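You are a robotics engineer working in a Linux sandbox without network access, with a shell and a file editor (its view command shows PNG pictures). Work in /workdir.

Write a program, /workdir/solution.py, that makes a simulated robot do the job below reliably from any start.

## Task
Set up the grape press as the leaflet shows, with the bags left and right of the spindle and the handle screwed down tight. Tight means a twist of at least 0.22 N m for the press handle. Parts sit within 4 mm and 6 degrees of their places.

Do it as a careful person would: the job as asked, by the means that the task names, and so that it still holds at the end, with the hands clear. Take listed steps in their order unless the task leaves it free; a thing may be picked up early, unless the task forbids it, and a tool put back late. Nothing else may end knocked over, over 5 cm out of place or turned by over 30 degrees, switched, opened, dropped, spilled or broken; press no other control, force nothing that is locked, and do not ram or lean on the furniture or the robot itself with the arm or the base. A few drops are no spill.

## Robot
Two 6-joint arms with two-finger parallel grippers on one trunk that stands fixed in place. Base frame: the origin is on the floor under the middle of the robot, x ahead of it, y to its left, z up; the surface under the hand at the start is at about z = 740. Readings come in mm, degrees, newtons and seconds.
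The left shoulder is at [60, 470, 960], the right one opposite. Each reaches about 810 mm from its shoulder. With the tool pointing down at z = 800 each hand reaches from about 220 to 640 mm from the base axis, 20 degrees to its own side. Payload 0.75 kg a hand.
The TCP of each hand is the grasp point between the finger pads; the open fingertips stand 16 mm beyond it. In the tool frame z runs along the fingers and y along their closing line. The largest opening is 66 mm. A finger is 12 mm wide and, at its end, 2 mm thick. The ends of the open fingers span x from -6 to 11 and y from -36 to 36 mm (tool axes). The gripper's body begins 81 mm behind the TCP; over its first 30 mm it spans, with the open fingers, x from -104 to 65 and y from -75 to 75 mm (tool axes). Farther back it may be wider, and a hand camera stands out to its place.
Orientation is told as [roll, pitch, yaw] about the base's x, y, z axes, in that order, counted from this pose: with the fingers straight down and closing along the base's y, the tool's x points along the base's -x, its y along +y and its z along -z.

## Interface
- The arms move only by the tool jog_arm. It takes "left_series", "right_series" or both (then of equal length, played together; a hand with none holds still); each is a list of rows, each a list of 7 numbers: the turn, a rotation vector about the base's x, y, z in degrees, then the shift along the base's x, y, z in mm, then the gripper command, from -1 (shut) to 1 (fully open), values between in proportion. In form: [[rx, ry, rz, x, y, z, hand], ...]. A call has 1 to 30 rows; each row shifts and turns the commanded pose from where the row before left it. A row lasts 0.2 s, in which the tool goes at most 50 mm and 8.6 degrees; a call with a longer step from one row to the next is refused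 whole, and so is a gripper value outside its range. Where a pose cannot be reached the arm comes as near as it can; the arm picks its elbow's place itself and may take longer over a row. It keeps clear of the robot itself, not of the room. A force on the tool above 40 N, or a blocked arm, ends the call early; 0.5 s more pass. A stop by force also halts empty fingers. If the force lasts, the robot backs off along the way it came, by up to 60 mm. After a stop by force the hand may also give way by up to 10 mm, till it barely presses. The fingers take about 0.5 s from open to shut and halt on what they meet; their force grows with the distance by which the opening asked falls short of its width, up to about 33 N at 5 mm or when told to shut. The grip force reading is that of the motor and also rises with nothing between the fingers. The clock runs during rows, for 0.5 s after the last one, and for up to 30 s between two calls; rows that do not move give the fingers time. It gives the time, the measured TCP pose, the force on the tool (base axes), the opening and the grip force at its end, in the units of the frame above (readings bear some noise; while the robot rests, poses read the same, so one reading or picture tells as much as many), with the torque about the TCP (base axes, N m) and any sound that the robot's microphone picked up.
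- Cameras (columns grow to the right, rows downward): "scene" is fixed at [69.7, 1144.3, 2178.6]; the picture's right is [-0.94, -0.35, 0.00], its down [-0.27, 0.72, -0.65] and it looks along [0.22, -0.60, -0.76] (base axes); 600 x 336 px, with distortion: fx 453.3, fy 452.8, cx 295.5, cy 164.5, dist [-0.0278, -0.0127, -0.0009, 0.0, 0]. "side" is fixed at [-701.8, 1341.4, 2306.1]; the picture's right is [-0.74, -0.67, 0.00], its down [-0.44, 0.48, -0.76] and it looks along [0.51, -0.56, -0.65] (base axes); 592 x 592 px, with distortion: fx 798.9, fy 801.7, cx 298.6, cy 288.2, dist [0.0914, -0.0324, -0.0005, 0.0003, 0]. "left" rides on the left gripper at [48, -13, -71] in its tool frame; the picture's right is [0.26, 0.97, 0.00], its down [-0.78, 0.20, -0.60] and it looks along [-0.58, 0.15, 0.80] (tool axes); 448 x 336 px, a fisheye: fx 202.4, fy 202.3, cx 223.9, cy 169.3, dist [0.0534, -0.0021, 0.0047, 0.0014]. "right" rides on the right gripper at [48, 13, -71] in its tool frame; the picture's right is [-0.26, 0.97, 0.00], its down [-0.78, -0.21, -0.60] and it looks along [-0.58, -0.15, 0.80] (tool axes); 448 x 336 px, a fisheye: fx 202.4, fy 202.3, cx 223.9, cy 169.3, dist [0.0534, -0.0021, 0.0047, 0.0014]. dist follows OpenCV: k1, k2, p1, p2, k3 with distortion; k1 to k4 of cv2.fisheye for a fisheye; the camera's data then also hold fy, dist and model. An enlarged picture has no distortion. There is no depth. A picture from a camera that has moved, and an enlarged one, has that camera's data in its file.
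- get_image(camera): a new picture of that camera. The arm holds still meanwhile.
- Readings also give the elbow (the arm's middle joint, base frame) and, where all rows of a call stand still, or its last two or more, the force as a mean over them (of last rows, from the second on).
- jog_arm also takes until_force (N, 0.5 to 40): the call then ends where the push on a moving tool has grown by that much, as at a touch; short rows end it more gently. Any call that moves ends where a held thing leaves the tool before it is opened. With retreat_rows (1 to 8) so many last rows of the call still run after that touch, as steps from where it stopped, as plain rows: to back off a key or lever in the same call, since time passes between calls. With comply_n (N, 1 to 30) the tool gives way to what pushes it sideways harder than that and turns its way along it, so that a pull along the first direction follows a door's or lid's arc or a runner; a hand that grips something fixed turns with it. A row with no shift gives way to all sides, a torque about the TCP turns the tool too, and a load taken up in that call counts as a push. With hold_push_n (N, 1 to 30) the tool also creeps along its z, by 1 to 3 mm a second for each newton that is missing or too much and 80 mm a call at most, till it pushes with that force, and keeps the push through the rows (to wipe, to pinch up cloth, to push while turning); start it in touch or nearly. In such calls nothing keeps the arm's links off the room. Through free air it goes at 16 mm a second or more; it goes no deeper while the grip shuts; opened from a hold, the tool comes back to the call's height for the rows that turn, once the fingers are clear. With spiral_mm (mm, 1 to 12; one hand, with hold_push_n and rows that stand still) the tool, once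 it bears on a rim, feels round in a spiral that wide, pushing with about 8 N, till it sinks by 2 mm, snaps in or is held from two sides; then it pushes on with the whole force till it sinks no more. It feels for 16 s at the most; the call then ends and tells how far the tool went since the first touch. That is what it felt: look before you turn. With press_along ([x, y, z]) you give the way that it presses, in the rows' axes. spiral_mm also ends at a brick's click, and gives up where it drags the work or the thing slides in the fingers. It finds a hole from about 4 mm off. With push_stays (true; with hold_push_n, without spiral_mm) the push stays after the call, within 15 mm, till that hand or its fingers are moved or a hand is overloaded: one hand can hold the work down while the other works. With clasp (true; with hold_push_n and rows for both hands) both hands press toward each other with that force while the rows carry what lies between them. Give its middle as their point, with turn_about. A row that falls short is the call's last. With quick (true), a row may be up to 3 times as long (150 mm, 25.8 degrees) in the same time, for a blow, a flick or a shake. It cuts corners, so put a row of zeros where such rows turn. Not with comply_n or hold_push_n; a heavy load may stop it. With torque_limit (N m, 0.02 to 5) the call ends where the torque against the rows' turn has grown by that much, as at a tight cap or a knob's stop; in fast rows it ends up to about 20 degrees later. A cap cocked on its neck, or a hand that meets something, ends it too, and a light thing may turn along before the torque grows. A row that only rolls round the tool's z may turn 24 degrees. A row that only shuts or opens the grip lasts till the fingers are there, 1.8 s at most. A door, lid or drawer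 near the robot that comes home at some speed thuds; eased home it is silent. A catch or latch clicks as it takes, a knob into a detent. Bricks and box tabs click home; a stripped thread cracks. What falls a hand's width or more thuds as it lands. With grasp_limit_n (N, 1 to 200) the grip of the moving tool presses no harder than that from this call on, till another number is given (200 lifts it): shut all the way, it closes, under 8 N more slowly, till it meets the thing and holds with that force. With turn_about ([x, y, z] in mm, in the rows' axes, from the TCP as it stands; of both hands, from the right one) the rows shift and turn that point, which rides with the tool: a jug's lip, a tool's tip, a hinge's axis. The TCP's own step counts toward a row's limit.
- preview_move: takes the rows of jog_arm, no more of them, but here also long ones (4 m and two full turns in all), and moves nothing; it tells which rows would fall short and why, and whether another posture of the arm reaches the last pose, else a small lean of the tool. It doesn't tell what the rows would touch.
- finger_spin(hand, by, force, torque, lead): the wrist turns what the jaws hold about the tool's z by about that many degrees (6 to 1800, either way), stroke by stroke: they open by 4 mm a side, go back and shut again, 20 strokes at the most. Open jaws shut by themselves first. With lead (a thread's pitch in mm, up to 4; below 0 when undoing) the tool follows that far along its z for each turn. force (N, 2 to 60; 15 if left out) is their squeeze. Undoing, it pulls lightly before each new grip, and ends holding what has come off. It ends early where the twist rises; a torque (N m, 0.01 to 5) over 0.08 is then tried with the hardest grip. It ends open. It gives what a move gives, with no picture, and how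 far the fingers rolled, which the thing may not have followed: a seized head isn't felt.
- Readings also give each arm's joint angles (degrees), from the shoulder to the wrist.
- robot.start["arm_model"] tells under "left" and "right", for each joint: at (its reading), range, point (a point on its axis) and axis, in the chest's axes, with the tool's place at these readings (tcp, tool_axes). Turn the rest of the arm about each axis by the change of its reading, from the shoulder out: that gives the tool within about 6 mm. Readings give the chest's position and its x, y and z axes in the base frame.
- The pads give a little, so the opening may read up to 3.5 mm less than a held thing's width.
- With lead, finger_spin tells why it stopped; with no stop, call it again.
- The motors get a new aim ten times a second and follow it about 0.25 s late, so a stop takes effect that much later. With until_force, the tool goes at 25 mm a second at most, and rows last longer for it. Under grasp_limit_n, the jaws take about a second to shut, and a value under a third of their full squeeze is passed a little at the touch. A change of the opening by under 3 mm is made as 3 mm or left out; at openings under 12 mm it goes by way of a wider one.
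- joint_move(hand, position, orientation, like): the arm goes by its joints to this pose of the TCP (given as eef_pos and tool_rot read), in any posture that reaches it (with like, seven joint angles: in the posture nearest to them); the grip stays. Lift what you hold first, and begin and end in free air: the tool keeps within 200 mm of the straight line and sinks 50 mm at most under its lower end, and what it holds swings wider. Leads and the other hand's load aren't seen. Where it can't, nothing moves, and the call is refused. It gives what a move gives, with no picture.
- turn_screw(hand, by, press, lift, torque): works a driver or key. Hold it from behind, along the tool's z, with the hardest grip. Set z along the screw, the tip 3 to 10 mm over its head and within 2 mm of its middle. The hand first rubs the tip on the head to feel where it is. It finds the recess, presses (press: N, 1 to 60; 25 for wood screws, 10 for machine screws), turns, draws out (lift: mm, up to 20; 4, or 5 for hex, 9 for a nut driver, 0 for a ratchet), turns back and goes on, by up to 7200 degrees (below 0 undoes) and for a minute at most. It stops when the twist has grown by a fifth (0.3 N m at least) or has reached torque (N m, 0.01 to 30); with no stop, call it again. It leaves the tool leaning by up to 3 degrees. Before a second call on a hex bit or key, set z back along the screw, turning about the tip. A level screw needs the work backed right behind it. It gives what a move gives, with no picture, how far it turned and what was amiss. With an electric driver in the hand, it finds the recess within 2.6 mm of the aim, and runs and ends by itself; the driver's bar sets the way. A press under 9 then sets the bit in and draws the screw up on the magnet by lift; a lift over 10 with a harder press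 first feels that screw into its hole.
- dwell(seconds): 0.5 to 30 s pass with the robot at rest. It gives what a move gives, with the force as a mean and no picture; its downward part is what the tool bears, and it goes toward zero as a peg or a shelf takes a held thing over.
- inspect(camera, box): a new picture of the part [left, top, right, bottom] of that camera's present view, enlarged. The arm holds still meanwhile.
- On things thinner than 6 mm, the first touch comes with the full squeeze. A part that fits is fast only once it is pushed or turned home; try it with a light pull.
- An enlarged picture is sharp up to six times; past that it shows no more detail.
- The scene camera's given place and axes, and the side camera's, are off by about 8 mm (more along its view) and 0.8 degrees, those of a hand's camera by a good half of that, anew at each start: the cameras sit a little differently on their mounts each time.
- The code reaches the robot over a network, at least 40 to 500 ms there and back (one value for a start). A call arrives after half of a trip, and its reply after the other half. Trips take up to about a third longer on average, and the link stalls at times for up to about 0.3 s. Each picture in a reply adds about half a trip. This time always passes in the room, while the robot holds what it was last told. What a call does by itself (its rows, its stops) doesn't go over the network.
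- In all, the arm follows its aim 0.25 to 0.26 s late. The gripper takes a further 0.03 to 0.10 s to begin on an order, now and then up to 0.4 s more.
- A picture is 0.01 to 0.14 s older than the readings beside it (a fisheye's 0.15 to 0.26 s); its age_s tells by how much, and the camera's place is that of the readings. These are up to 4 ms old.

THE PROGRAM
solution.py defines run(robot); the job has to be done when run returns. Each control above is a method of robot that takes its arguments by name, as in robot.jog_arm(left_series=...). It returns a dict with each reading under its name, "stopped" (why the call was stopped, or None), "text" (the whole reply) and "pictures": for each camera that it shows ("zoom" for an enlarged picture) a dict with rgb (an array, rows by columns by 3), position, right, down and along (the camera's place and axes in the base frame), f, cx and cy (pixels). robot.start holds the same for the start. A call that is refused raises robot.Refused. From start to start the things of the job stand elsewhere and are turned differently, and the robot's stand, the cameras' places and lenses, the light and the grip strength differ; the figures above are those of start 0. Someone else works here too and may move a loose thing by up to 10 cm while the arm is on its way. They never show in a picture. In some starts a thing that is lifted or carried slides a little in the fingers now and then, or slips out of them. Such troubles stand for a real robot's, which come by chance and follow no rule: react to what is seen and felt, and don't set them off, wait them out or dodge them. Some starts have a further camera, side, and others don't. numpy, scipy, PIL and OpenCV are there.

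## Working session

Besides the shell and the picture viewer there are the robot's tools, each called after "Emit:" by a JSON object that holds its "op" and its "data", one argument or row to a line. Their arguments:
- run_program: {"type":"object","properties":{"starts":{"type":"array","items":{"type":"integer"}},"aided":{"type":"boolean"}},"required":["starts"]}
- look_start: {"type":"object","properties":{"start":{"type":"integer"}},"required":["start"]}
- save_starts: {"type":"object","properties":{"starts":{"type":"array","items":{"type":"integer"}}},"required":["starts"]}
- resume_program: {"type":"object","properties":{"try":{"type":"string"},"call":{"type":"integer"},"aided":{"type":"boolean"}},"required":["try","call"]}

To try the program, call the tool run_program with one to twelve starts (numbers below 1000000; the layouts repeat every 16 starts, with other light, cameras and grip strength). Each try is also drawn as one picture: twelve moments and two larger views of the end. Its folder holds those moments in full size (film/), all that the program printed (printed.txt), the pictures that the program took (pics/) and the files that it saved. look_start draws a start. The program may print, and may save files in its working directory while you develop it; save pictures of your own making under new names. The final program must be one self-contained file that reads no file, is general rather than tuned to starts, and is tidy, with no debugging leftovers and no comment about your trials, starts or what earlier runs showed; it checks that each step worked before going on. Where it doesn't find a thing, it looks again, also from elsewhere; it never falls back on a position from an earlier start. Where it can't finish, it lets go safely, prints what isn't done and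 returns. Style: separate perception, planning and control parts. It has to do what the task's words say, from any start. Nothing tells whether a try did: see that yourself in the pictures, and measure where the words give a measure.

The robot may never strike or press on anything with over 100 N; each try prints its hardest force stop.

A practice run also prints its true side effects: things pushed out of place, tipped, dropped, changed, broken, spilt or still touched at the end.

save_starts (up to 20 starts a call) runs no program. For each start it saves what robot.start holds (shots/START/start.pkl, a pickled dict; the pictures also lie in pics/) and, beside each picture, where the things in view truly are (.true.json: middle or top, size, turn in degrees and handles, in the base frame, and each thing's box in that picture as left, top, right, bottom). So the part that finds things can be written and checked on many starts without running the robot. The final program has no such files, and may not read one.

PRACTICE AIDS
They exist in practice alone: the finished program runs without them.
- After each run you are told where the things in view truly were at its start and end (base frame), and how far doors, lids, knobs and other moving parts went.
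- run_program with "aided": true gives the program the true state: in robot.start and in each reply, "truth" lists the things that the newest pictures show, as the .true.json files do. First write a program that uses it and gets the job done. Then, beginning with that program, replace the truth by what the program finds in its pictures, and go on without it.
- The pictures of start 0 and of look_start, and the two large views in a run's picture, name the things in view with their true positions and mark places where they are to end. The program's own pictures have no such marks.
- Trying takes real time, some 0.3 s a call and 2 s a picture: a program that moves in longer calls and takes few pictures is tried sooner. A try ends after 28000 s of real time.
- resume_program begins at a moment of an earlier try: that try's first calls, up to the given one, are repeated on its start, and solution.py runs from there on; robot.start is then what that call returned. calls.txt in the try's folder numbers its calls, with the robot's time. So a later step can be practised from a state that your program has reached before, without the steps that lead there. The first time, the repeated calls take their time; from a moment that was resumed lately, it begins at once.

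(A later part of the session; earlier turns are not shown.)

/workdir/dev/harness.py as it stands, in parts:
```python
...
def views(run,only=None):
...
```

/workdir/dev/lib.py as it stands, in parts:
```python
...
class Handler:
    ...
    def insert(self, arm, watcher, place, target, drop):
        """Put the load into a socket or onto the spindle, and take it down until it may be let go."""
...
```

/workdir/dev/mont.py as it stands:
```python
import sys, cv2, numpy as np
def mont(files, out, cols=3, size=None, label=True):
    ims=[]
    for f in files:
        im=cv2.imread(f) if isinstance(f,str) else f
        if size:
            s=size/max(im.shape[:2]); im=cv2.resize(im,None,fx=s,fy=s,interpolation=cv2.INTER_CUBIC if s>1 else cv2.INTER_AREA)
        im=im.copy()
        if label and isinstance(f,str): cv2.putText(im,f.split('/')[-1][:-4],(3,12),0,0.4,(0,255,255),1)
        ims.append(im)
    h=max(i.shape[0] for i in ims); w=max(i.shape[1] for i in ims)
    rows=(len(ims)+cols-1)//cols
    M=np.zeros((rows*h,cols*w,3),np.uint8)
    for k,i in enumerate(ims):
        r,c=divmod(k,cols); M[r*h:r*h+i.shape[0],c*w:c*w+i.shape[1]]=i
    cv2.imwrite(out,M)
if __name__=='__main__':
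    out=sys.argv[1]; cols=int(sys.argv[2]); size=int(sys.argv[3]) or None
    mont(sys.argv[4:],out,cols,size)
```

View /workdir/view/a.png

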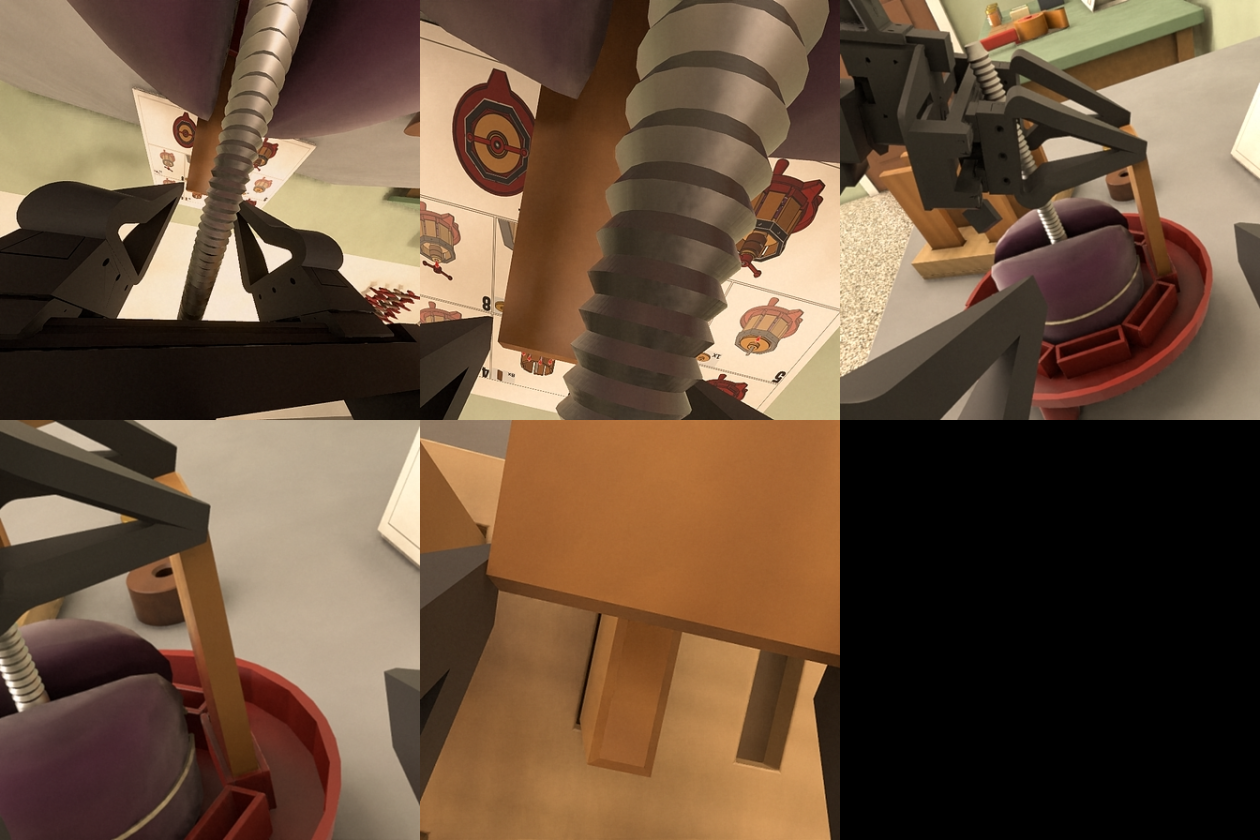

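```bash
cd /workdir; python3 - <<'E'
import sys; sys.path.insert(0,'/workdir/dev')
import harness as H
V=H.views('040_start108',set(range(1120,1160)))
print([(d['n'],d['hand']) for d in V])
from mont import mont
mont([d['view'].rgb[:,:,::-1] for d in V],'/workdir/view/a.png',3,520)
E
grep -n "swept" -A8 src/20_robot_model.py | head -40
```

```text
[(1120, 'left'), (1121, 'left'), (1126, 'right'), (1130, 'right'), (1151, 'right')]
127:    def swept(self, narrow, wide):
128-        """The hand's points at the wide opening, and its fingertips' at the narrow one."""
129-        return np.vstack([self.points(wide), self.points(narrow)[self.shut_points[:, 2] > 0]])
130-
131-    def solids(self, pose, opening):
132-        placed = [(solid, pose @ shift(y=side * opening / 2)) for side, solid in self.fingers.items()]
133-        return placed + [(solid, pose) for solid in self.body]
134-
135-
```

View /workdir/view/a.png

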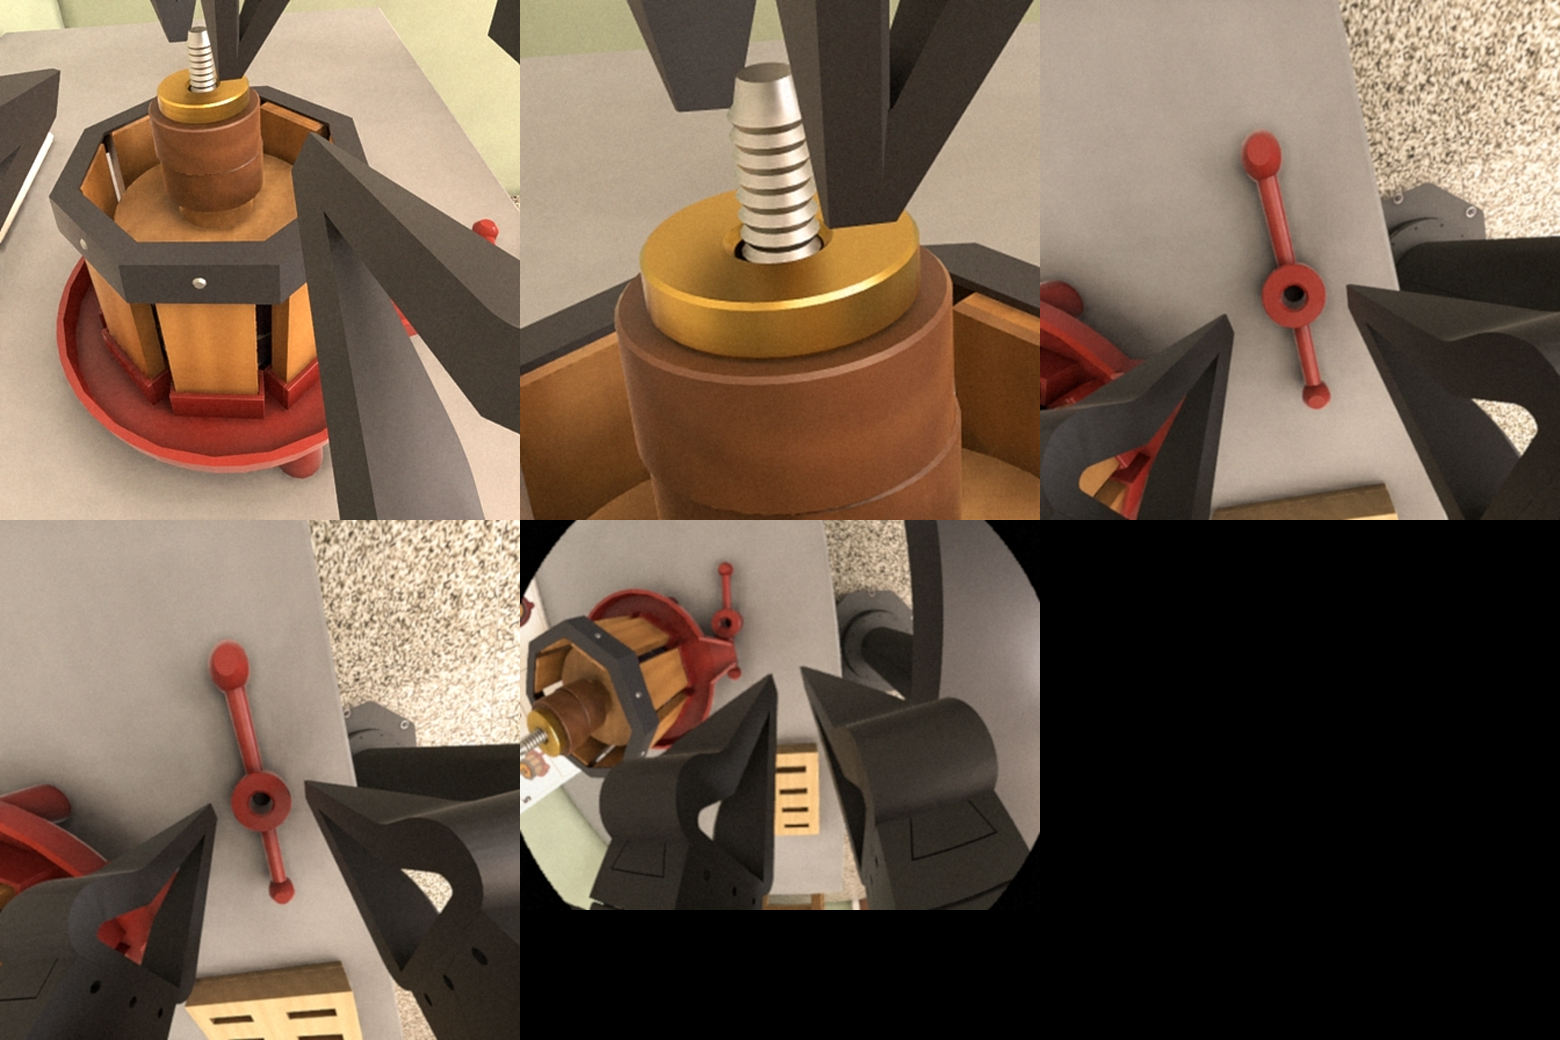

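```bash
cd /workdir; for d in runs/0[2-4]*; do [ -f $d/log.txt ] && grep -E "STOPPED.*held|again|not where it was\.|^==" $d/log.txt | awk -v d=$(basename $d) '/^==/{step=$2; next} /STOPPED/{p=p" SLIP"; next} /not where/{p=p" NW"; next} {print d, "step", step, p, $2, $4, $8,$9,$10,$11,$12,$13,$14,$15,$16; p=""}'; done | sed 's/err.*//' | cut -c1-130
```

```text
028_start32 step 0  again: right up by something.      
028_start32 step 0  bag 0.74 [-0.5 2.5 -2.6] [0.1 0. 2.2] doubt [0.4 0.4
028_start32 step 0  again: right up by something.      
028_start32 step 0  bag 0.64 [0.8 3.9 2.7] [-0.1 -0.2 6.3] doubt [0. 0.
028_start32 step 0  again: right up by something.      
028_start32 step 0  bag 0.86 [-1. 1.6 -2.8] [0.1 0. 0.7] doubt [0.4 0.4
028_start32 step 0  again: right up by something.      
028_start32 step 0  bag 0.83 [-1.5 2.6 -2.8] [0.1 0. 0.4] doubt [0.4 0.4
028_start32 step 0  again: right up by something.      
028_start32 step 0  bag 0.81 [-0.8 2.9 -2.6] [ 0.1 -0. 1.5] doubt [0.4
028_start32 step 0  again: right up by something.      
028_start32 step 0  bag 0.73 [ 0.6 3.7 -1.6] [ 0.1 -0. 2.2] doubt
028_start32 step 0  again: right up by something.      
028_start32 step 0  bag 0.73 [-0. 3.4 -2. ] [ 0.1 -0. 2.5] doubt
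028_start32 step 0  again: right up by something.      
028_start32 step 0  bag 0.86 [-1.2 -1.3 -1.2] [0. 0. 0.1] doubt [0.4 0.4
028_start32 step 0  again: right up by something.      
028_start32 step 0  bag 0.77 [-1.2 2.2 -2.8] [0.1 0. 1. ] doubt [0.4
028_start32 step 0  again: right up by something.      
028_start32 step 0  bag 0.93 [-0.7 2.1 -2.4] [ 0.1 -0. 0.6] doubt [0.4
028_start32 step 0  again: right up by something.      
028_start32 step 0  bag 0.80 [-1.3 2.4 -2.7] [ 0.1 -0. 0.8] doubt [0.4
028_start32 step 0  again: right up by something.      
028_start33 step 10  NW hoop 0.64 [-59.9 -47.4 0. ] [-0. -0. 1.1] doubt [0.
028_start35 step 0  SLIP again: right in row 12 (right hand): the held thing left
028_start35 step 0  bag 0.35 [16.9 8.1 0. ] [ 0.4 1.1 -156.5] doubt
028_start35 step 0  NW bag 0.38 [ 12.5 -27.9 0. ] [ 0. 0. 40.1]
028_start35 step 0  again: fingers on the bag.      
028_start35 step 0  bag 0.33 [ 2.1 16.2 1.2] [ 0.6 -0.8 -21.3] doubt
028_start35 step 0  NW bag 0.34 [ 2.7 1.9 -0. ] [ 0. -0. 0.9]
028_start35 step 0  NW bag 0.35 [ 10.3 -10.5 -0. ] [-0. 0. 38.9] doubt
028_start35 step 0  again: fingers on the bag.      
028_start35 step 0  bag 0.38 [10.5 23.1 2. ] [ 1. -1.3 -18.1] doubt
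028_start35 step 0  NW bag 0.39 [19.6 -3. -0. ] [ 0. 0. -149.6] doubt
028_start35 step 0  NW bag 0.49 [-0.2 -0.5 -0. ] [-0. 0. -0.1] doubt [0.
028_start35 step 0  NW bag 0.47 [-0.1 0.4 0. ] [-0. 0. -0.1] doubt [0.
028_start35 step 0  NW bag 0.49 [ 0.5 -0.7 -0. ] [-0. 0. -0.2] doubt
028_start35 step 0  NW bag 0.48 [-0.3 0.6 0. ] [ 0. -0. 0.3] doubt
028_start36 step 1  NW bag 0.44 [-15.6 -76.2 0. ] [ 0. -0. -6.1] doubt
028_start38 step 10  again: right free way.       
028_start38 step 10  again: right free way.       
028_start38 step 10  again: right free way.       
028_start38 step 10  again: right free way.       
028_start38 step 10  again: right free way.       
028_start38 step 10  again: right free way.       
028_start38 step 12  NW spacer 0.88 [-68.9 30.2 0. ] [ 0. -0. 0.7] doubt
028_start39 step 0  SLIP again: right in row 5 (right hand): the held thing left
028_start39 step 0  bag 0.96 [-1.6 -6.3 -1.5] [ 0.1 -0. -3.1] doubt [0.4
028_start39 step 2  again: right up by something.      
028_start39 step 15  again: right up by something.      
028_start39 step 15  NW NW again: right up by something.      
028_start43 step 2  NW stave 0.66 [0.3 2.3 1.3] [ 0.2 -0. 0.9] doubt [0.3
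028_start44 step 0  SLIP again: right in row 5 (right hand): the held thing left
028_start44 step 0  bag 0.76 [ 0.2 -0.9 -1.8] [-0. 0. -4.] doubt [0.4
028_start44 step 12  again: right up by something.      
028_start44 step 12  again: right up by something.      
028_start44 step 12  again: right up by something.      
028_start44 step 12  again: right up by something.      
028_start44 step 12  again: right up by something.      
028_start44 step 12  again: spacer the fingers.       
028_start44 step 12  again: right in row 7 (right hand): the force on the
028_start44 step 13  NW spacer 0.90 [-0.7 4.2 -0.7] [-0. -0. -0.1] doubt [0.4 0.4
028_start44 step 13  NW spacer 0.93 [ 0.6 0.7 -0.6] [-0. -0.1 -0.1] doubt [0.4
028_start44 step 13  again: left up by something.      
028_start44 step 13  spacer 0.90 [2.4 4.1 0.9] [ 0. -0.1 -0. ] doubt
028_start44 step 13  again: left in row 3 (left hand): the force on the
028_start44 step 13  spacer 0.90 [-0.4 -0. -0.1] [0. 0. 0.] doubt [0.4 0.4
028_start46 step 0  NW bag 0.73 [-14.5 -94.3 0. ] [0. 0. 7.7] doubt [0.
028_start46 step 0  again: right up by something.      
028_start46 step 0  bag 0.75 [ 1.4 3.9 -1.5] [0.1 0. 2.9] doubt [0.4
028_start46 step 0  again: right up by something.      
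028_start46 step 0  bag 0.62 [-1.6 0.2 2. ] [-0.2 0.2 7.2] doubt [0.
028_start46 step 0  again: right up by something.      
028_start46 step 0  bag 0.66 [-2.5 1. 1.8] [ 0. -0. 10.7] doubt [0.
028_start46 step 0  again: right up by something.      
028_start46 step 0  bag 0.75 [ 1.7 2.1 -2.1] [ 0.1 -0. 2.3] doubt
028_start46 step 0  again: right up by something.      
028_start46 step 0  bag 0.70 [ 2.3 1.5 -2.2] [ 0.1 -0. 0.8] doubt
028_start46 step 0  again: right up by something.      
028_start46 step 0  bag 0.67 [ 3.1 0.1 -0.9] [-0.1 -0.1 -1.9] doubt [0.4
028_start46 step 0  again: right up by something.      
028_start46 step 0  bag 0.75 [ 0.8 1.8 -2.3] [ 0.1 -0. 1.9] doubt
028_start46 step 0  again: right up by something.      
028_start46 step 0  bag 0.79 [ 0.7 0.6 -2. ] [ 0.1 -0. 0.
028_start46 step 0  again: right up by something.      
028_start46 step 0  bag 0.73 [-0.6 0.3 -2. ] [0.1 0. 0.5] doubt [0.4
028_start46 step 0  again: right up by something.      
028_start46 step 0  bag 0.82 [ 1.2 1.4 -2.1] [ 0.1 -0. 0.7] doubt
028_start46 step 0  again: right up by something.      
028_start47 step 6  again: left up by something.      
032_start48 step 1  bag 0.65 [ 5.1 -3.2 2.6] [-0.4 0.2 -6.3] doubt [0.
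032_start48 step 1  bag 0.69 [-81.7 -28.9 0. ] [ 0. -0. -30.5] doubt
032_start51 step 2  NW stave 0.89 [2.3 2.3 0.3] [ 0.2 -0.1 0.7] doubt [0.4
032_start55 step 0  SLIP bag 0.76 [ 13.2 -25. -0. ] [-0. -0. 0.4] doubt
032_start55 step 9  SLIP stave 0.81 [-0.8 -1.2 0.2] [-0.1 0.1 -5.2] doubt [0.4 0.3
032_start56 step 11  NW board 0.88 [ 85.8 -37.6 0. ] [-0. -0. -0.] doubt
032_start58 step 11  NW board 0.87 [ -8.6 -78. 0. ] [-0. -0. 0.8] doubt
032_start61 step 14  washer 0.97 [ 1.2 -1.7 -1.2] [0. 0. 0.] doubt [0.4
032_start62 step 0  NW bag 0.74 [ -5.7 -97.9 0. ] [ -0. -0. -17.9]
034_start70 step 1  SLIP bag 0.50 [58.9 5.3 -0. ] [ -0. -0. -24.] 
034_start70 step 1  NW bag 0.35 [16.7 -5.3 -0. ] [ 0. 0. -21.2] 
034_start70 step 1  NW bag 0.32 [ 9.7 -4.2 0. ] [ 0. 0. -8.4]
034_start70 step 1  NW bag 0.31 [-10.5 2.5 -0. ] [0. 0. 6.9] 
034_start70 step 1  NW bag 0.64 [18.2 9.2 -0. ] [ 0. 0. 22.4] 
034_start70 step 1  NW bag 0.36 [-4.7 9.1 0. ] [-0. 0. 20.4] 
034_start70 step 1  NW bag 0.38 [ -0.4 -16. -0. ] [ -0. 0. -42.2]
034_start70 step 1  NW bag 0.51 [4.6 4.9 0. ] [-0. -0. 22.1] 
034_start70 step 1  NW bag 0.42 [0.2 2.4 0. ] [-0. -0. -0.1] 
034_start70 step 1  NW bag 0.53 [-15.6 -0.1 -0. ] [ -0. -0. 179.6] 
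034_start70 step 1  NW bag 0.40 [ 7.2 14.1 0. ] [ -0. -0. -153.2]
037_start81 step 8  SLIP stave 0.66 [-3.9 1.1 5.8] [ 0.6 -0.3 -1.7] 
037_start81 step 8  NW stave 0.83 [-2.5 3.7 -0.1] [-0.2 -0.1 -4.1] 
037_start81 step 8  NW stave 0.52 [ 53.9 -10. -5.9] [ 0.2 -0. -70.4] 
037_start81 step 8  NW stave 0.68 [-1.3 1.4 -0. ] [-0. -0.2 -0.9] 
037_start81 step 8  NW stave 0.57 [ 0.9 -5.4 0. ] [-0. -0. 7.1] 
037_start81 step 8  NW stave 0.40 [ 2.4 -1. 0. ] [-0. -0. 5.2] 
037_start81 step 8  NW stave 0.56 [ 4.9 -12.7 0. ] [-0. -0. 1.3] 
037_start81 step 8  NW stave 0.39 [-5.3 12.3 0. ] [ -0. 0. -18.4] 
037_start81 step 8  NW stave 0.47 [-1.8 2.4 0. ] [-0. -0. 13.8] 
037_start81 step 8  NW stave 0.69 [-4.9 7.9 -0. ] [-0.3 -0. -0.8] 
037_start84 step 13  SLIP spacer 0.91 [ 1.3 1.5 -0.5] [-0. -0. 0.2] 
037_start85 step 1  bag 1.00 [1.5 1.3 0.9] [-0. 0. -0.2] 
037_start85 step 6  SLIP stave 0.78 [-0.8 -0.2 4.8] [-0.3 0.2 0.9] 
037_start85 step 11  SLIP board 0.91 [-2.5 -0.9 -0.3] [-0. -0. -0.] 
037_start85 step 13  SLIP spacer 0.80 [63.1 50.4 -0. ] [ 0. -0. 62.] 
037_start85 step 13  SLIP spacer 0.76 [-4.2 -0.7 -0.4] [ 0. -0.1 0. ] 
037_start89 step 13  NW spacer 0.79 [54.6 0.9 -0. ] [-0. -0. 89.9] 
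040_start101 step 12  SLIP spacer 0.93 [ 1. 2.6 -0.3] [-0.1 0. 0.1] 
040_start102 step 1  SLIP bag 0.71 [-0.3 -1.6 -3.4] [ 0. -0. -0.6] 
040_start102 step 10  SLIP hoop 0.86 [-1.1 0.7 -1.8] [ 0.6 0.2 136.3] 
040_start102 step 11  NW board 0.91 [ 40.9 -76.5 -0.1] [ 0.1 -0. 0.8] 
040_start105 step 0  NW bag 0.50 [97.6 4.2 0. ] [ 0. 0. -0.5] 
040_start107 step 0  SLIP bag 0.70 [-7.8 -3.2 -0.7] [-0.1 -0.1 0.3] 
040_start107 step 2  NW stave 0.82 [3. 1.4 0.1] [-0. -0.1 -2.2] 
040_start108 step 15  SLIP handle 0.64 [ 67.5 -11.2 -0. ] [ -0. 0. 176.1]
040_start110 step 11  SLIP board 0.95 [-6.9 -6.6 -1.9] [ 0.1 0.1 -118.2] 
040_start96 step 0  NW bag 0.73 [-96. 21.1 -0. ] [ 0. 0. -14.6] 
```

```bash
cd /workdir; ls runs/040_start96 | head -40 | tr '\n' ' '; for s in 96 110; do echo "== $s"; awk '/checkpoint done15/,0' runs/040_start$s/log.txt | grep -v anchor | cut -c1-150; done
```

```text
calls.txt done0.ck done1.ck done10.ck done11.ck done12.ck done13.ck done14.ck done15.ck done2.ck done3.ck done4.ck done5.ck done6.ck done7.ck done8.ck done9.ck film film.png fits.pk glides.pk log.txt pics printed.txt solution.py survey.ck views.pk == 96
checkpoint done15 call 1187 time 1894.1
   placed handle share 0.75 n 241 d [-0.1  0.   0.4] [ 0.   0.1 -0.5] err [-0.1 -6.6 -0.5  0. ] doubt [0.5 0.3 0.1 0.6 0.6 0.7]
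   handle z 948.6 sweep 3 yaw -46 call 1193
   placed handle share 0.56 n 204 d [ 0.3  0.2 -0.5] [-0.5  0.2  0.2] err [ 0.1 -6.2 -1.7  0. ] doubt [0.6 0.3 0.1 0.6 0.6 0.8]
   handle z 947.3 sweep -96 yaw -127 call 1201
   placed handle share 0.62 n 225 d [ 0.3  0.1 -0.1] [-0.   0.5  1.3] err [ 0.2 -6.4 -1.3  0. ] doubt [0.5 0.3 0.1 0.6 0.6 0.8]
   handle z 945.7 sweep -95 yaw 51 call 1209
   placed handle share 0.63 n 231 d [0.4 0.  0.2] [0.2 0.2 0.1] err [ 0.2 -6.6 -1.7  0. ] doubt [0.5 0.3 0.1 0.6 0.6 0.9]
   handle z 944.3 sweep -94 yaw -129 call 1217
   placed handle share 0.61 n 222 d [ 0.3  0.1 -0. ] [-0.2  0.3  1.2] err [ 0.2 -6.4 -1.2  0. ] doubt [0.5 0.3 0.1 0.6 0.6 0.9]
   handle z 942.8 sweep -93 yaw 50 call 1225
   placed handle share 0.54 n 195 d [ 0.3  0.  -0.1] [-0.6  0.1  0.2] err [ 0.1 -6.4 -1.8  0. ] doubt [0.5 0.3 0.1 0.6 0.6 0.8]
   handle z 941.2 sweep -96 yaw -128 call 1233
   placed handle share 0.57 n 207 d [ 0.3  0.1 -0.1] [-0.4  0.2  0.7] err [ 0.2 -6.4 -1.4  0. ] doubt [0.5 0.3 0.1 0.6 0.6 0.8]
   handle z 939.6 sweep -95 yaw 52 call 1241
   placed handle share 0.59 n 217 d [0.3 0.1 0.2] [-0.1  0.2  1.7] err [ 0.2 -6.5 -1.7  0. ] doubt [0.5 0.3 0.1 0.6 0.6 0.8]
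   handle z 938.3 sweep -92 yaw -131 call 1251
   placed handle share 0.55 n 165 d [0.  0.1 0.1] [ 0.1  0.1 -1.6] err [-0.2 -6.5 -1.5  0. ] doubt [0.5 0.3 0.1 0.6 0.6 0.7]
   handle z 937.5 sweep 18 yaw 119 call 1258
   pinch 9.3 25.7
    sweep 23 got 20.7 open 9.3 [-0.22, -0.24, 0.05] [-10.9, 9.7, -2.0] [-0.7 -0.5 -0.2] 
    sweep 28 got 25.6 open 9.3 [-0.17, -0.28, -0.02] [-11.3, 9.8, -1.8] [-0.6 -0.5 -0.3] 
    sweep 33 got 30.1 open 9.3 [-0.13, 0.12, -0.01] [-12.8, 10.4, 0.7] [-0.8 -0.6 -0.5] 
    sweep 38 got 34.0 open 9.3 [-0.03, 0.0, 0.0] [-12.3, 10.4, -0.5] [-1.5 -0.6 -0.5] 
    sweep 43 got 38.2 open 9.3 [0.25, 0.25, 0.05] [-6.0, 4.8, 0.2] [-1.9 -0.2 -0.8] 
    sweep 48 got 43.3 open 9.3 [-0.16, 0.1, -0.02] [-10.4, 8.5, -0.7] [-1.8 -0.3 -0.7] 
    sweep 53 got 48.3 open 9.3 [-0.2, -0.24, -0.04] [-12.9, 11.2, -1.9] [-1.7 -0.1 -1. ] 
    sweep 58 got 52.7 open 9.3 [0.16, 0.26, -0.02] [-8.4, 6.3, 1.3] [-2.  -0.1 -1.1] 
    sweep 63 got 57.9 open 9.3 [0.21, 0.21, -0.02] [-8.4, 6.8, -0.4] [-1.8  0.1 -1.2] 
    sweep 68 got 63.5 open 9.3 [0.06, 0.07, -0.12] [-10.3, 9.1, 0.6] [-1.4 -0.  -1.4] 
    sweep 73 got 68.3 open 9.3 [0.0, -0.03, -0.1] [-15.0, 13.4, -1.2] [-1.5  0.1 -1.5] 
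    sweep 78 got 72.5 open 9.3 [-0.19, -0.17, -0.07] [-14.9, 12.4, -1.3] [-1.8  0.6 -1.6] 
    sweep 83 got 77.7 open 9.3 [-0.18, -0.15, -0.09] [-15.7, 12.9, -2.2] [-1.7  0.5 -1.8] 
    sweep 88 got 83.0 open 9.3 [-0.12, -0.24, -0.13] [-16.7, 14.2, -2.7] [-1.5  0.6 -2. ] 
    sweep 93 got 87.9 open 9.3 [-0.18, -0.16, -0.1] [-16.2, 13.5, -3.0] [-1.3  1.  -2.2] 
    sweep 98 got 92.1 open 9.3 [-0.26, -0.07, -0.08] [-14.4, 13.6, -3.0] [-1.6  1.3 -2.2] 
    sweep 103 got 96.9 open 9.3 [-0.21, -0.24, -0.05] [-16.5, 14.8, -4.5] [-1.6  1.5 -2.6] 
   placed handle share 0.56 n 186 d [ 0.3  0.4 -0.1] [-0.4  0.3 -0.3] err [ 0.1 -6.1 -1.2  0. ] doubt [0.6 0.3 0.1 0.6 0.6 0.8]
   handle z 936.8 sweep -83 yaw 39 call 1285
   pinch 9.3 25.6
    sweep -78 got -74.3 open 9.3 [0.05, 0.31, 0.16] [11.6, -12.9, 3.0] [ 0.3  1.  -0.3] 
    sweep -73 got -70.2 open 9.3 [0.05, 0.25, 0.23] [10.2, -11.1, 2.3] [ 0.5  0.5 -0.4] 
    sweep -68 got -64.7 open 9.3 [0.06, 0.42, 0.22] [10.7, -11.5, 3.1] [ 0.2  0.7 -0.6] 
    sweep -63 got -59.3 open 9.3 [-0.3, 0.01, 0.13] [1.5, -2.1, 0.2] [ 0.3  1.  -0.7] 
    sweep -58 got -54.6 open 9.3 [0.24, 0.32, 0.23] [8.7, -11.6, 3.4] [ 0.2  0.8 -0.5] 
    sweep -53 got -51.4 open 9.3 [-0.13, 0.05, 0.23] [6.0, -8.5, 1.6] [ 0.4 -0.2 -0.8] 
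    sweep -48 got -45.3 open 9.3 [0.23, 0.33, 0.2] [8.2, -10.4, 2.3] [ 0.2  0.4 -0.8] 
    sweep -43 got -40.2 open 9.3 [0.27, 0.38, 0.18] [9.2, -10.4, 2.6] [ 0.1  0.6 -0.8] 
    sweep -38 got -35.3 open 9.3 [0.24, 0.4, 0.19] [9.1, -10.7, 2.1] [ 0.1  0.6 -0.8] 
    sweep -33 got -30.3 open 9.3 [0.08, 0.29, 0.18] [9.4, -10.4, 3.0] [ 0.1  0.7 -0.7] 
    sweep -28 got -26.0 open 9.3 [-0.09, 0.22, 0.2] [6.2, -6.7, 1.0] [ 0.1  0.4 -0.9] 
    sweep -23 got -21.4 open 9.3 [0.1, 0.2, 0.13] [7.2, -8.4, 2.0] [ 0.   0.3 -1. ] 
    sweep -18 got -16.4 open 9.3 [-0.04, 0.05, 0.09] [4.0, -4.7, 0.4] [ 0.1  0.4 -0.9] 
    sweep -13 got -11.4 open 9.3 [0.07, 0.1, 0.15] [7.5, -8.2, 1.7] [ 0.3  0.4 -1.1] 
    sweep -8 got -7.1 open 9.3 [0.3, 0.3, 0.06] [8.4, -8.4, 2.1] [-0.1  0.4 -1.4] 
    sweep -3 got -2.0 open 9.3 [0.29, 0.33, 0.1] [7.3, -8.0, 2.2] [ 0.1  0.4 -1.2] 
    sweep 2 got 2.5 open 9.3 [-0.31, -0.13, 0.02] [1.2, -0.1, -1.4] [-0.1  0.4 -1.1] 
    sweep 7 got 6.6 open 9.3 [0.21, 0.19, 0.07] [5.4, -5.4, 0.0] [-0.5  0.2 -0.9] 
    sweep 12 got 10.4 open 9.3 [0.02, -0.02, 0.13] [0.5, -2.0, -1.1] [-0.9 -0.1 -0.9] 
    sweep 17 got 13.7 open 9.3 [-0.21, -0.33, 0.21] [-10.0, 8.7, -12.0] [-1.8 -0.5 -0.7] 
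    sweep 22 got 18.8 open 9.3 [-0.16, -0.22, 0.2] [-13.4, 11.7, -0.2] [-1.7 -0.3 -0.7] 
    sweep 27 got 22.0 open 9.3 [-0.27, -0.09, 0.33] [-13.9, 12.2, 0.4] [-2.6 -0.6 -0.6] 
    sweep 32 got 25.6 open 9.6 [-0.2, -0.26, 0.38] [-16.2, 13.1, -0.5] [-3.3 -0.8 -0.8] 
    sweep 37 got 27.1 open 10.4 [-0.06, -0.13, 0.44] [-16.0, 11.9, 0.3] [-5.2 -1.6 -0.6] 
    sweep 40 got 27.7 open 10.7 [-0.05, 0.09, 0.4] [-18.7, 14.0, 2.4] [-6.4 -2.2 -0.5] 
    sweep 43 got 28.9 open 11.3 [-0.11, -0.15, 0.41] [-22.0, 16.9, 0.2] [-7.1 -3.4 -0.2] 
   placed handle share 0.54 n 157 d [-0.7  1.1  0.7] [ 1.1  0.2 -0.8] err [-0.8 -5.7 -0.5  0. ] doubt [0.7 0.3 0.1 0.7 0.6 0.9]
   handle z 936.6 sweep 30 yaw -73 call 1323
The handle is tight: it took a twist of 0.41 N m.
The press is set up.
wall 3198 cpu 216 MB 345 {'jog_arm': (691, 1989), 'joint_move': (4, 3), 'preview_move': (105, 74), 'dwell': (205, 268), 'get_image': (19, 29), 'inspec
== 110
checkpoint done15 call 1165 time 1858.4
   placed handle share 0.63 n 183 d [-0.3  0.3 -0.6] [-0.1 -0.1  0.4] err [ 2.1  1.5 -1.3  0. ] doubt [0.5 0.3 0.1 0.6 0.6 0.8]
   handle z 947.7 sweep 32 yaw -75 call 1174
   placed handle share 0.62 n 229 d [-0.1  0.6 -0.1] [-0.1  0.4 -0.2] err [ 1.3  2.  -1.9  0. ] doubt [0.5 0.3 0.1 0.6 0.6 0.8]
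   handle z 947.1 sweep -93 yaw -130 call 1183
   placed handle share 0.65 n 237 d [ 0.1  0.6 -0. ] [-0.2  0.4  0.3] err [ 1.5  2.  -2.4  0. ] doubt [0.5 0.3 0.1 0.6 0.6 0.8]
   handle z 945.6 sweep -93 yaw 50 call 1191
   placed handle share 0.60 n 216 d [ 0.1  0.7 -0. ] [-0.4  0.2  0.1] err [ 1.4  2.2 -1.9  0. ] doubt [0.6 0.3 0.1 0.6 0.6 0.8]
   handle z 944.1 sweep -91 yaw -131 call 1201
   placed handle share 0.60 n 222 d [0.1 0.8 0. ] [-0.3  0.2  0.7] err [ 1.4  2.2 -1.4  0. ] doubt [0.6 0.3 0.1 0.6 0.6 0.8]
   handle z 942.6 sweep -90 yaw 47 call 1209
   placed handle share 0.58 n 214 d [ 0.1  0.8 -0.2] [-0.3  0.2 -0.2] err [ 1.5  2.2 -2.1  0. ] doubt [0.6 0.3 0.1 0.6 0.6 0.8]
   handle z 941.0 sweep -91 yaw -131 call 1218
   placed handle share 0.55 n 200 d [ 0.1  0.8 -0.2] [-0.3  0.1  0.1] err [ 1.5  2.2 -1.7  0. ] doubt [0.6 0.3 0.1 0.6 0.6 0.8]
   handle z 939.3 sweep -91 yaw 48 call 1226
   placed handle share 0.58 n 214 d [ 0.2  0.8 -0. ] [-0.2  0.  -0.6] err [ 1.5  2.2 -2.2  0. ] doubt [0.6 0.3 0.1 0.6 0.6 0.8]
   handle z 937.8 sweep -94 yaw -129 call 1235
   placed handle share 0.79 n 262 d [0.5 0.4 0.3] [-0.3  0.3 -1.3] err [ 1.9  1.9 -2.3  0. ] doubt [0.4 0.2 0.1 0.5 0.4 0.6]
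   handle z 937.7 sweep -42 yaw 179 call 1242
   placed handle share 0.68 n 208 d [0.  0.5 0.4] [ 0.   0.1 -1.5] err [ 1.3  1.9 -1.2  0. ] doubt [0.4 0.3 0.1 0.6 0.5 0.6]
   handle z 937.8 sweep -1 yaw 138 call 1251
   placed handle share 0.63 n 153 d [0.1 0.5 0.7] [-0.5  0.7 -1.8] err [ 1.5  2.1 -1.   0. ] doubt [0.7 0.3 0.2 0.6 0.6 0.9]
   handle z 938.0 sweep 52 yaw 85 call 1258
   placed handle share 0.65 n 228 d [-0.5  0.8 -0.5] [ 0.1  1.3 -0.4] err [ 1.1  2.2 -1.7  0. ] doubt [0.8 0.3 0.1 0.7 0.7 1. ]
   handle z 937.3 sweep -93 yaw 50 call 1268
   pinch 9.8 26.4
    sweep -88 got -84.7 open 9.5 [-0.02, 0.38, 0.21] [10.8, -10.7, 2.9] [-0.2  0.4 -1. ] 
    sweep -83 got -79.4 open 9.5 [-0.04, 0.41, 0.17] [11.6, -10.5, 2.0] [-0.4  0.5 -1.1] 
    sweep -78 got -74.3 open 9.5 [0.15, 0.34, 0.23] [12.2, -10.5, 2.0] [-0.6  0.4 -1.3] 
    sweep -73 got -69.4 open 9.5 [-0.26, 0.18, 0.21] [8.2, -9.3, -0.1] [-0.5  0.5 -1.3] 
    sweep -68 got -63.9 open 9.5 [0.02, 0.41, 0.14] [11.5, -10.8, 1.5] [-0.7  0.8 -1.2] 
    sweep -63 got -59.4 open 9.5 [-0.2, -0.07, 0.23] [8.2, -8.7, 0.3] [-0.7  0.6 -1.4] 
    sweep -58 got -54.6 open 9.5 [-0.08, 0.33, 0.2] [10.3, -10.7, 2.1] [-0.8  0.6 -1.6] 
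    sweep -53 got -49.4 open 9.5 [0.06, 0.2, 0.21] [9.9, -9.8, 1.6] [-0.8  0.8 -1.7] 
    sweep -48 got -43.8 open 9.5 [0.12, 0.39, 0.17] [10.9, -9.1, 1.8] [-0.8  1.3 -1.7] 
    sweep -43 got -39.6 open 9.5 [0.13, 0.41, 0.15] [10.9, -10.5, 1.7] [-0.8  1.  -1.6] 
    sweep -38 got -34.5 open 9.2 [0.1, 0.44, 0.14] [9.9, -10.7, 0.9] [-0.8  1.3 -1.6] 
    sweep -33 got -29.7 open 9.2 [0.16, 0.44, 0.11] [10.8, -9.5, 1.7] [-0.7  1.3 -1.6] 
    sweep -28 got -24.9 open 9.2 [0.18, 0.36, 0.13] [10.9, -9.5, 1.8] [-0.6  1.4 -1.4] 
    sweep -23 got -20.3 open 9.2 [0.21, 0.31, 0.07] [10.7, -10.2, 1.4] [-0.7  1.3 -1.5] 
    sweep -18 got -16.1 open 9.2 [-0.14, 0.02, 0.12] [6.4, -5.7, 1.4] [-0.7  1.  -1.5] 
    sweep -13 got -10.5 open 9.2 [0.19, 0.25, 0.1] [9.0, -8.6, -0.1] [-0.6  1.6 -1.8] 
    sweep -8 got -6.1 open 9.2 [-0.23, -0.07, 0.13] [0.2, -0.9, -5.6] [-0.5  1.4 -1.6] 
    sweep -3 got -1.9 open 9.2 [-0.13, -0.09, 0.08] [-1.4, 2.1, -7.2] [-0.8  1.4 -1.6] 
    sweep 2 got 2.9 open 9.2 [-0.16, 0.0, 0.07] [0.2, 1.0, -5.8] [-0.8  1.4 -1.3] 
    sweep 7 got 7.1 open 9.2 [0.14, 0.3, 0.06] [3.2, -3.1, -4.5] [-0.9  1.3 -1.1] 
    sweep 12 got 11.2 open 9.2 [0.1, 0.11, 0.09] [-1.8, 0.2, -9.2] [-1.3  1.2 -0.9] 
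    sweep 17 got 15.8 open 9.2 [0.19, 0.22, 0.04] [-5.2, 5.3, -1.1] [-1.2  1.1 -1. ] 
    sweep 22 got 20.1 open 9.2 [0.05, 0.0, 0.1] [-8.8, 7.8, -2.9] [-1.5  1.2 -1.2] 
    sweep 27 got 24.2 open 9.2 [-0.32, -0.09, 0.1] [-11.4, 9.2, -3.2] [-1.8  1.1 -0.9] 
    sweep 32 got 29.1 open 9.2 [-0.13, 0.08, 0.04] [-11.6, 10.2, -2.3] [-1.7  1.3 -1.2] 
    sweep 37 got 33.4 open 9.2 [-0.19, -0.27, 0.01] [-12.4, 10.9, -3.8] [-1.9  1.3 -1.1] 
    sweep 42 got 37.1 open 9.2 [0.1, 0.21, 0.12] [-8.9, 7.3, -0.8] [-2.5  1.4 -1.1] 
    sweep 47 got 42.0 open 9.2 [-0.25, -0.16, 0.09] [-14.3, 12.5, -2.4] [-2.4  1.8 -1.4] 
    sweep 52 got 45.8 open 9.2 [0.06, 0.2, 0.16] [-12.8, 10.2, -0.6] [-2.9  1.7 -1.3] 
    sweep 57 got 49.9 open 9.5 [-0.13, -0.1, 0.21] [-16.0, 13.6, -1.3] [-3.2  1.9 -1.5] 
    sweep 60 got 52.0 open 9.5 [-0.08, 0.25, 0.28] [-14.6, 11.5, -1.1] [-3.7  2.2 -1.5] 
    sweep 63 got 54.3 open 9.5 [-0.25, -0.1, 0.32] [-18.8, 14.6, -2.3] [-3.9  2.4 -1.6] 
    sweep 66 got 56.2 open 9.5 [-0.28, -0.1, 0.39] [-20.5, 16.7, -1.2] [-4.5  2.5 -1.9] 
    sweep 69 got 57.3 open 9.8 [-0.19, 0.23, 0.39] [-19.1, 13.6, -0.1] [-5.5  2.8 -1.7] 
    sweep 72 got 58.8 open 10.4 [0.04, 0.15, 0.42] [-21.6, 16.7, 1.1] [-6.4  2.3 -1.8] 
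    sweep 75 got 62.5 open 10.9 [-0.18, 0.05, 0.47] [-20.9, 16.2, 1.3] [-6.3  0.9 -0.8] 
   placed handle share 0.55 n 159 d [0.1 0.4 0.3] [0.1 0.3 1.2] err [ 1.4  1.8 -0.7  0. ] doubt [0.5 0.3 0.2 0.5 0.5 0.7]
   handle z 936.3 sweep 61 yaw -104 call 1313
The handle is tight: it took a twist of 0.47 N m.
The press is set up.
wall 3278 cpu 184 MB 331 {'jog_arm': (672, 2024), 'joint_move': (6, 6), 'preview_move': (104, 82), 'dwell': (208, 312), 'get_image': (19, 29), 'inspec
```

```bash
cd /workdir; for s in 97 101 102 103 104 105 111; do echo "== $s"; awk '/checkpoint done15/,0' runs/040_start$s/log.txt | grep -v anchor | cut -c1-110 | grep -B9 "is tight" | grep -v placed; done; echo == 107; awk '/checkpoint done15/,0' runs/040_start107/log.txt | grep -v anchor | cut -c1-130 | grep -B12 -A28 STOPPED
```

```text
== 97
    sweep 53 got 43.8 open 9.4 [0.04, -0.34, 0.27] [-16.9, -16.4, 0.1] [ 0.1 -4.5 -1.8] 
    sweep 56 got 46.1 open 9.4 [0.02, -0.37, 0.39] [-18.1, -17.7, 0.0] [-0.1 -4.9 -1.8] 
    sweep 59 got 48.6 open 9.4 [0.01, -0.39, 0.51] [-17.2, -18.1, 0.9] [-0.1 -5.1 -1.4] 
    sweep 62 got 51.1 open 9.7 [-0.24, 0.09, 0.49] [-13.4, -14.4, 1.7] [ 0.2 -5.4 -1.1] 
    sweep 65 got 53.6 open 10.3 [0.09, -0.35, 0.53] [-17.6, -19.0, -0.5] [ 0.4 -5.8 -0.8] 
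    sweep 68 got 56.2 open 10.6 [-0.02, -0.17, 0.6] [-16.2, -17.7, 1.6] [ 0.2 -6.  -0.4] 
    sweep 71 got 58.7 open 11.2 [-0.27, -0.17, 0.62] [-14.4, -14.9, 2.7] [ 0.3 -6.4 -0.3] 
   handle z 936.3 sweep 52 yaw -12 call 1303
The handle is tight: it took a twist of 0.62 N m.
== 101
    sweep -7 got -9.1 open 9.6 [-0.31, 0.06, 0.19] [11.7, 8.7, -0.2] [ 0.5 -1.3 -4. ] 
    sweep -2 got -5.5 open 9.6 [0.04, 0.04, 0.2] [9.5, 6.5, -1.6] [ 0.9 -1.9 -4.3] 
    sweep 3 got -3.2 open 10.1 [0.06, -0.13, 0.25] [6.4, 2.9, -5.1] [ 1.7 -3.2 -4.1] 
    sweep 8 got -0.2 open 10.4 [-0.07, 0.17, 0.32] [7.5, 3.8, -4.4] [ 2.1 -4.2 -4.2] 
    sweep 11 got 1.5 open 10.7 [0.11, -0.02, 0.3] [6.6, 2.8, -4.9] [ 2.5 -4.8 -4.1] 
    sweep 14 got 3.2 open 10.9 [0.19, -0.14, 0.42] [2.0, -1.1, -8.3] [ 2.4 -5.6 -3.7] 
    sweep 17 got 4.4 open 11.4 [0.15, -0.2, 0.48] [-6.4, -7.3, -13.5] [ 2.7 -6.7 -3.5] 
   handle z 936.6 sweep 4 yaw 36 call 1312
The handle is tight: it took a twist of 0.48 N m.
== 102
    sweep -68 got -63.5 open 9.5 [-0.06, 0.47, 0.25] [8.3, -10.8, 0.2] [-1.1  0.1 -2.2] 
    sweep -63 got -59.4 open 9.5 [-0.02, 0.54, 0.28] [8.8, -10.8, 0.7] [-1.  -0.2 -2.3] 
    sweep -58 got -56.3 open 9.8 [-0.1, 0.35, 0.31] [8.9, -11.1, 0.3] [-1.  -1.2 -2.5] 
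    sweep -53 got -52.0 open 9.8 [-0.09, 0.63, 0.37] [12.1, -14.3, -0.1] [-1.1 -1.5 -2.4] 
    sweep -48 got -48.7 open 10.3 [-0.39, 0.3, 0.41] [9.8, -10.8, -2.4] [-1.2 -2.4 -2.2] 
    sweep -43 got -45.8 open 10.8 [0.03, 0.5, 0.43] [16.8, -19.2, -0.8] [-0.8 -3.4 -1.7] 
    sweep -38 got -44.1 open 11.7 [0.03, 0.57, 0.52] [17.7, -20.6, -0.7] [-1.3 -5.3 -1.5] 
   handle z 936.3 sweep -47 yaw 4 call 1380
The handle is tight: it took a twist of 0.52 N m.
== 103
    sweep 20 got 16.7 open 9.3 [-0.05, -0.19, 0.16] [-13.8, -11.6, 0.5] [-0.7 -1.9 -0.9] 
    sweep 25 got 20.7 open 9.3 [0.02, -0.2, 0.2] [-15.0, -11.9, -0.4] [-0.6 -2.2 -1.2] 
    sweep 30 got 24.6 open 9.3 [0.1, -0.29, 0.29] [-17.2, -15.1, -0.6] [-0.7 -2.8 -1.3] 
    sweep 35 got 28.4 open 9.3 [0.12, -0.3, 0.39] [-19.4, -17.0, -0.5] [-0.4 -3.2 -1.1] 
    sweep 40 got 30.9 open 10.2 [-0.11, 0.12, 0.49] [-16.3, -15.3, 0.5] [ 0.2 -4.6 -0.8] 
    sweep 43 got 30.9 open 10.8 [-0.15, 0.22, 0.51] [-8.3, -10.1, 7.0] [ 0.2 -6.3 -0.8] 
    sweep 46 got 31.7 open 11.4 [0.08, 0.02, 0.61] [-18.4, -17.6, 4.3] [ 0.3 -7.6 -0.7] 
   handle z 936.1 sweep 32 yaw 4 call 1422
The handle is tight: it took a twist of 0.61 N m.
== 104
    sweep 6 got 3.0 open 9.1 [0.1, -0.32, 0.17] [-0.3, -0.8, -9.6] [ 0.2 -1.7  0.1] 
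    sweep 11 got 7.5 open 9.1 [0.3, -0.27, 0.17] [-10.2, -9.9, 0.0] [ 0.5 -1.7  0.2] 
    sweep 16 got 10.8 open 9.4 [-0.12, 0.22, 0.32] [-6.4, -6.2, -0.5] [ 0.7 -2.6  0.2] 
    sweep 21 got 14.5 open 9.4 [0.09, -0.3, 0.38] [-11.1, -10.5, 0.9] [ 1.  -3.3  0.3] 
    sweep 26 got 17.3 open 9.6 [-0.13, -0.02, 0.54] [-8.9, -9.6, -0.3] [ 1.1 -4.5  0.2] 
    sweep 29 got 17.8 open 10.1 [-0.08, -0.05, 0.55] [-10.9, -11.6, -0.1] [ 1.7 -5.8  0.2] 
    sweep 32 got 18.3 open 10.7 [0.14, -0.1, 0.54] [-13.9, -15.3, 1.3] [ 2.2 -7.1  0.4] 
   handle z 936.3 sweep 21 yaw 19 call 1293
The handle is tight: it took a twist of 0.54 N m.
== 105
    sweep 15 got 13.2 open 9.2 [0.05, -0.28, 0.13] [-10.9, -8.9, -0.5] [ 0.2 -0.8  0.2] 
    sweep 20 got 17.3 open 9.2 [-0.15, 0.12, 0.14] [-4.6, -5.2, 1.9] [ 0.5 -1.1  0.1] 
    sweep 25 got 21.7 open 9.2 [0.1, -0.09, 0.25] [-12.3, -11.6, 0.6] [ 0.6 -1.5  0.3] 
    sweep 30 got 25.2 open 9.2 [-0.12, 0.19, 0.39] [-11.1, -10.7, 1.7] [ 0.6 -2.4  0.3] 
    sweep 35 got 27.8 open 9.6 [-0.25, 0.14, 0.53] [-9.1, -9.1, 1.6] [ 0.7 -3.8  0.2] 
    sweep 40 got 28.7 open 10.4 [0.0, -0.02, 0.55] [-15.9, -14.2, 1.9] [ 1.1 -6.1  0.2] 
    sweep 43 got 29.4 open 11.1 [-0.22, 0.16, 0.57] [-14.4, -13.1, 2.6] [ 1.1 -7.5  0.2] 
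   handle z 936.5 sweep 30 yaw 5 call 1476
The handle is tight: it took a twist of 0.57 N m.
== 111
    sweep 42 got 37.4 open 9.2 [0.02, -0.27, 0.08] [-19.6, -16.1, -3.7] [-1.9 -2.1 -3.3] 
    sweep 47 got 41.8 open 9.2 [0.03, -0.24, 0.2] [-21.3, -16.7, -2.5] [-1.8 -2.2 -3.1] 
    sweep 52 got 45.9 open 9.2 [0.09, -0.2, 0.35] [-20.7, -18.1, -1.9] [-1.7 -2.6 -2.9] 
    sweep 57 got 51.5 open 9.6 [0.13, -0.24, 0.46] [-19.8, -17.8, -2.2] [-1.1 -2.2 -2.1] 
    sweep 62 got 54.1 open 10.7 [-0.28, 0.02, 0.52] [-11.4, -9.4, 0.7] [-1.2 -3.6 -2.1] 
    sweep 65 got 56.4 open 10.7 [-0.29, -0.06, 0.55] [-17.9, -16.2, -1.1] [-1.4 -3.9 -2.4] 
    sweep 68 got 59.5 open 11.1 [-0.13, -0.13, 0.62] [-16.5, -14.5, -1.8] [-1.7 -3.7 -2.1] 
   handle z 936.3 sweep 49 yaw -12 call 1450
The handle is tight: it took a twist of 0.62 N m.
== 107
    sweep 102 got 92.5 open 9.2 [-0.14, -0.09, -0.09] [-19.2, 15.0, -0.6] [-3.6  1.1 -3.7] 
   placed handle share 0.59 n 204 d [0.1 0.2 0.4] [ 0.6  0.3 -0.3] err [-2.3  1.5 -0.2  0. ] doubt [0.4 0.3 0.2 0.5 0.5 0.7]
   handle z 936.8 sweep -87 yaw 44 call 1321
   pinch 10.1 31.0
    sweep -82 got -76.7 open 9.5 [0.02, 0.32, 0.24] [11.0, -12.4, 0.0] [-0.5  1.  -1.2] 
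    sweep -77 got -72.8 open 9.5 [-0.26, 0.32, 0.3] [10.2, -10.2, 0.4] [-0.3  0.4 -1.4] 
    sweep -72 got -68.5 open 9.8 [-0.01, 0.37, 0.31] [11.2, -13.6, 0.6] [-0.4 -0.1 -1.5] 
    sweep -67 got -64.7 open 9.8 [-0.2, 0.44, 0.31] [13.8, -14.9, -0.5] [-0.3 -0.7 -1.5] 
    sweep -62 got -61.3 open 10.4 [-0.27, 0.14, 0.32] [10.4, -12.5, -3.3] [ 0.1 -1.5 -1.1] 
    sweep -57 got -57.0 open 10.6 [-0.02, 0.4, 0.36] [15.1, -18.2, -1.7] [-0.  -1.8 -1.2] 
    sweep -52 got -54.0 open 10.9 [-0.01, 0.37, 0.4] [20.1, -22.0, -1.1] [-0.3 -3.  -0.4] 
    sweep -47 got -49.2 open 10.4 [-0.32, 0.02, 0.23] [10.7, -12.7, 0.8] [-1.8 -3.   4. ] 
   STOPPED 1333 stopped in row 2 (left hand): the held thing left the tool; the commanded pose is now the measured one
Trouble: the left arm stopped in row 2 (left hand): the held thing left the tool; the commanded pose is now the measured one.
   regain left 30 astray 14.7
   regain right 0 astray 3.0
   sync left [ 0.5  0.4 -0.  -1.2  1.4 -8.4]
   placed handle share 0.58 n 204 d [ 0.2 -0.2 -0.3] [0.1 0.2 9.7] err [-1.2  2.3 -0.9  0. ] doubt [0.3 0.2 0.2 0.6 0.5 0.6]
   handle z 936.2 sweep -59 yaw 16 call 1346
   pinch 9.5 31.2
    sweep -54 got -52.8 open 10.1 [0.07, 0.48, 0.41] [12.0, -13.5, 0.6] [ 0.  -1.2 -0.7] 
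    sweep -49 got -51.9 open 11.2 [0.03, 0.45, 0.46] [17.0, -19.4, -0.7] [ 0.5 -3.6 -0.3] 
   placed handle share 0.54 n 180 d [ 0.3 -0.1  0.1] [0.2 0.  6.2] err [-1.2  2.4 -0.8  0. ] doubt [0.4 0.2 0.1 0.6 0.5 0.6]
   handle z 936.2 sweep -58 yaw 15 call 1358
The handle is tight: it took a twist of 0.46 N m.
The press is set up.
wall 3021 cpu 165 MB 343 {'jog_arm': (691, 1960), 'joint_move': (7, 4), 'preview_move': (108, 63), 'dwell': (218, 265), 'get_image
```

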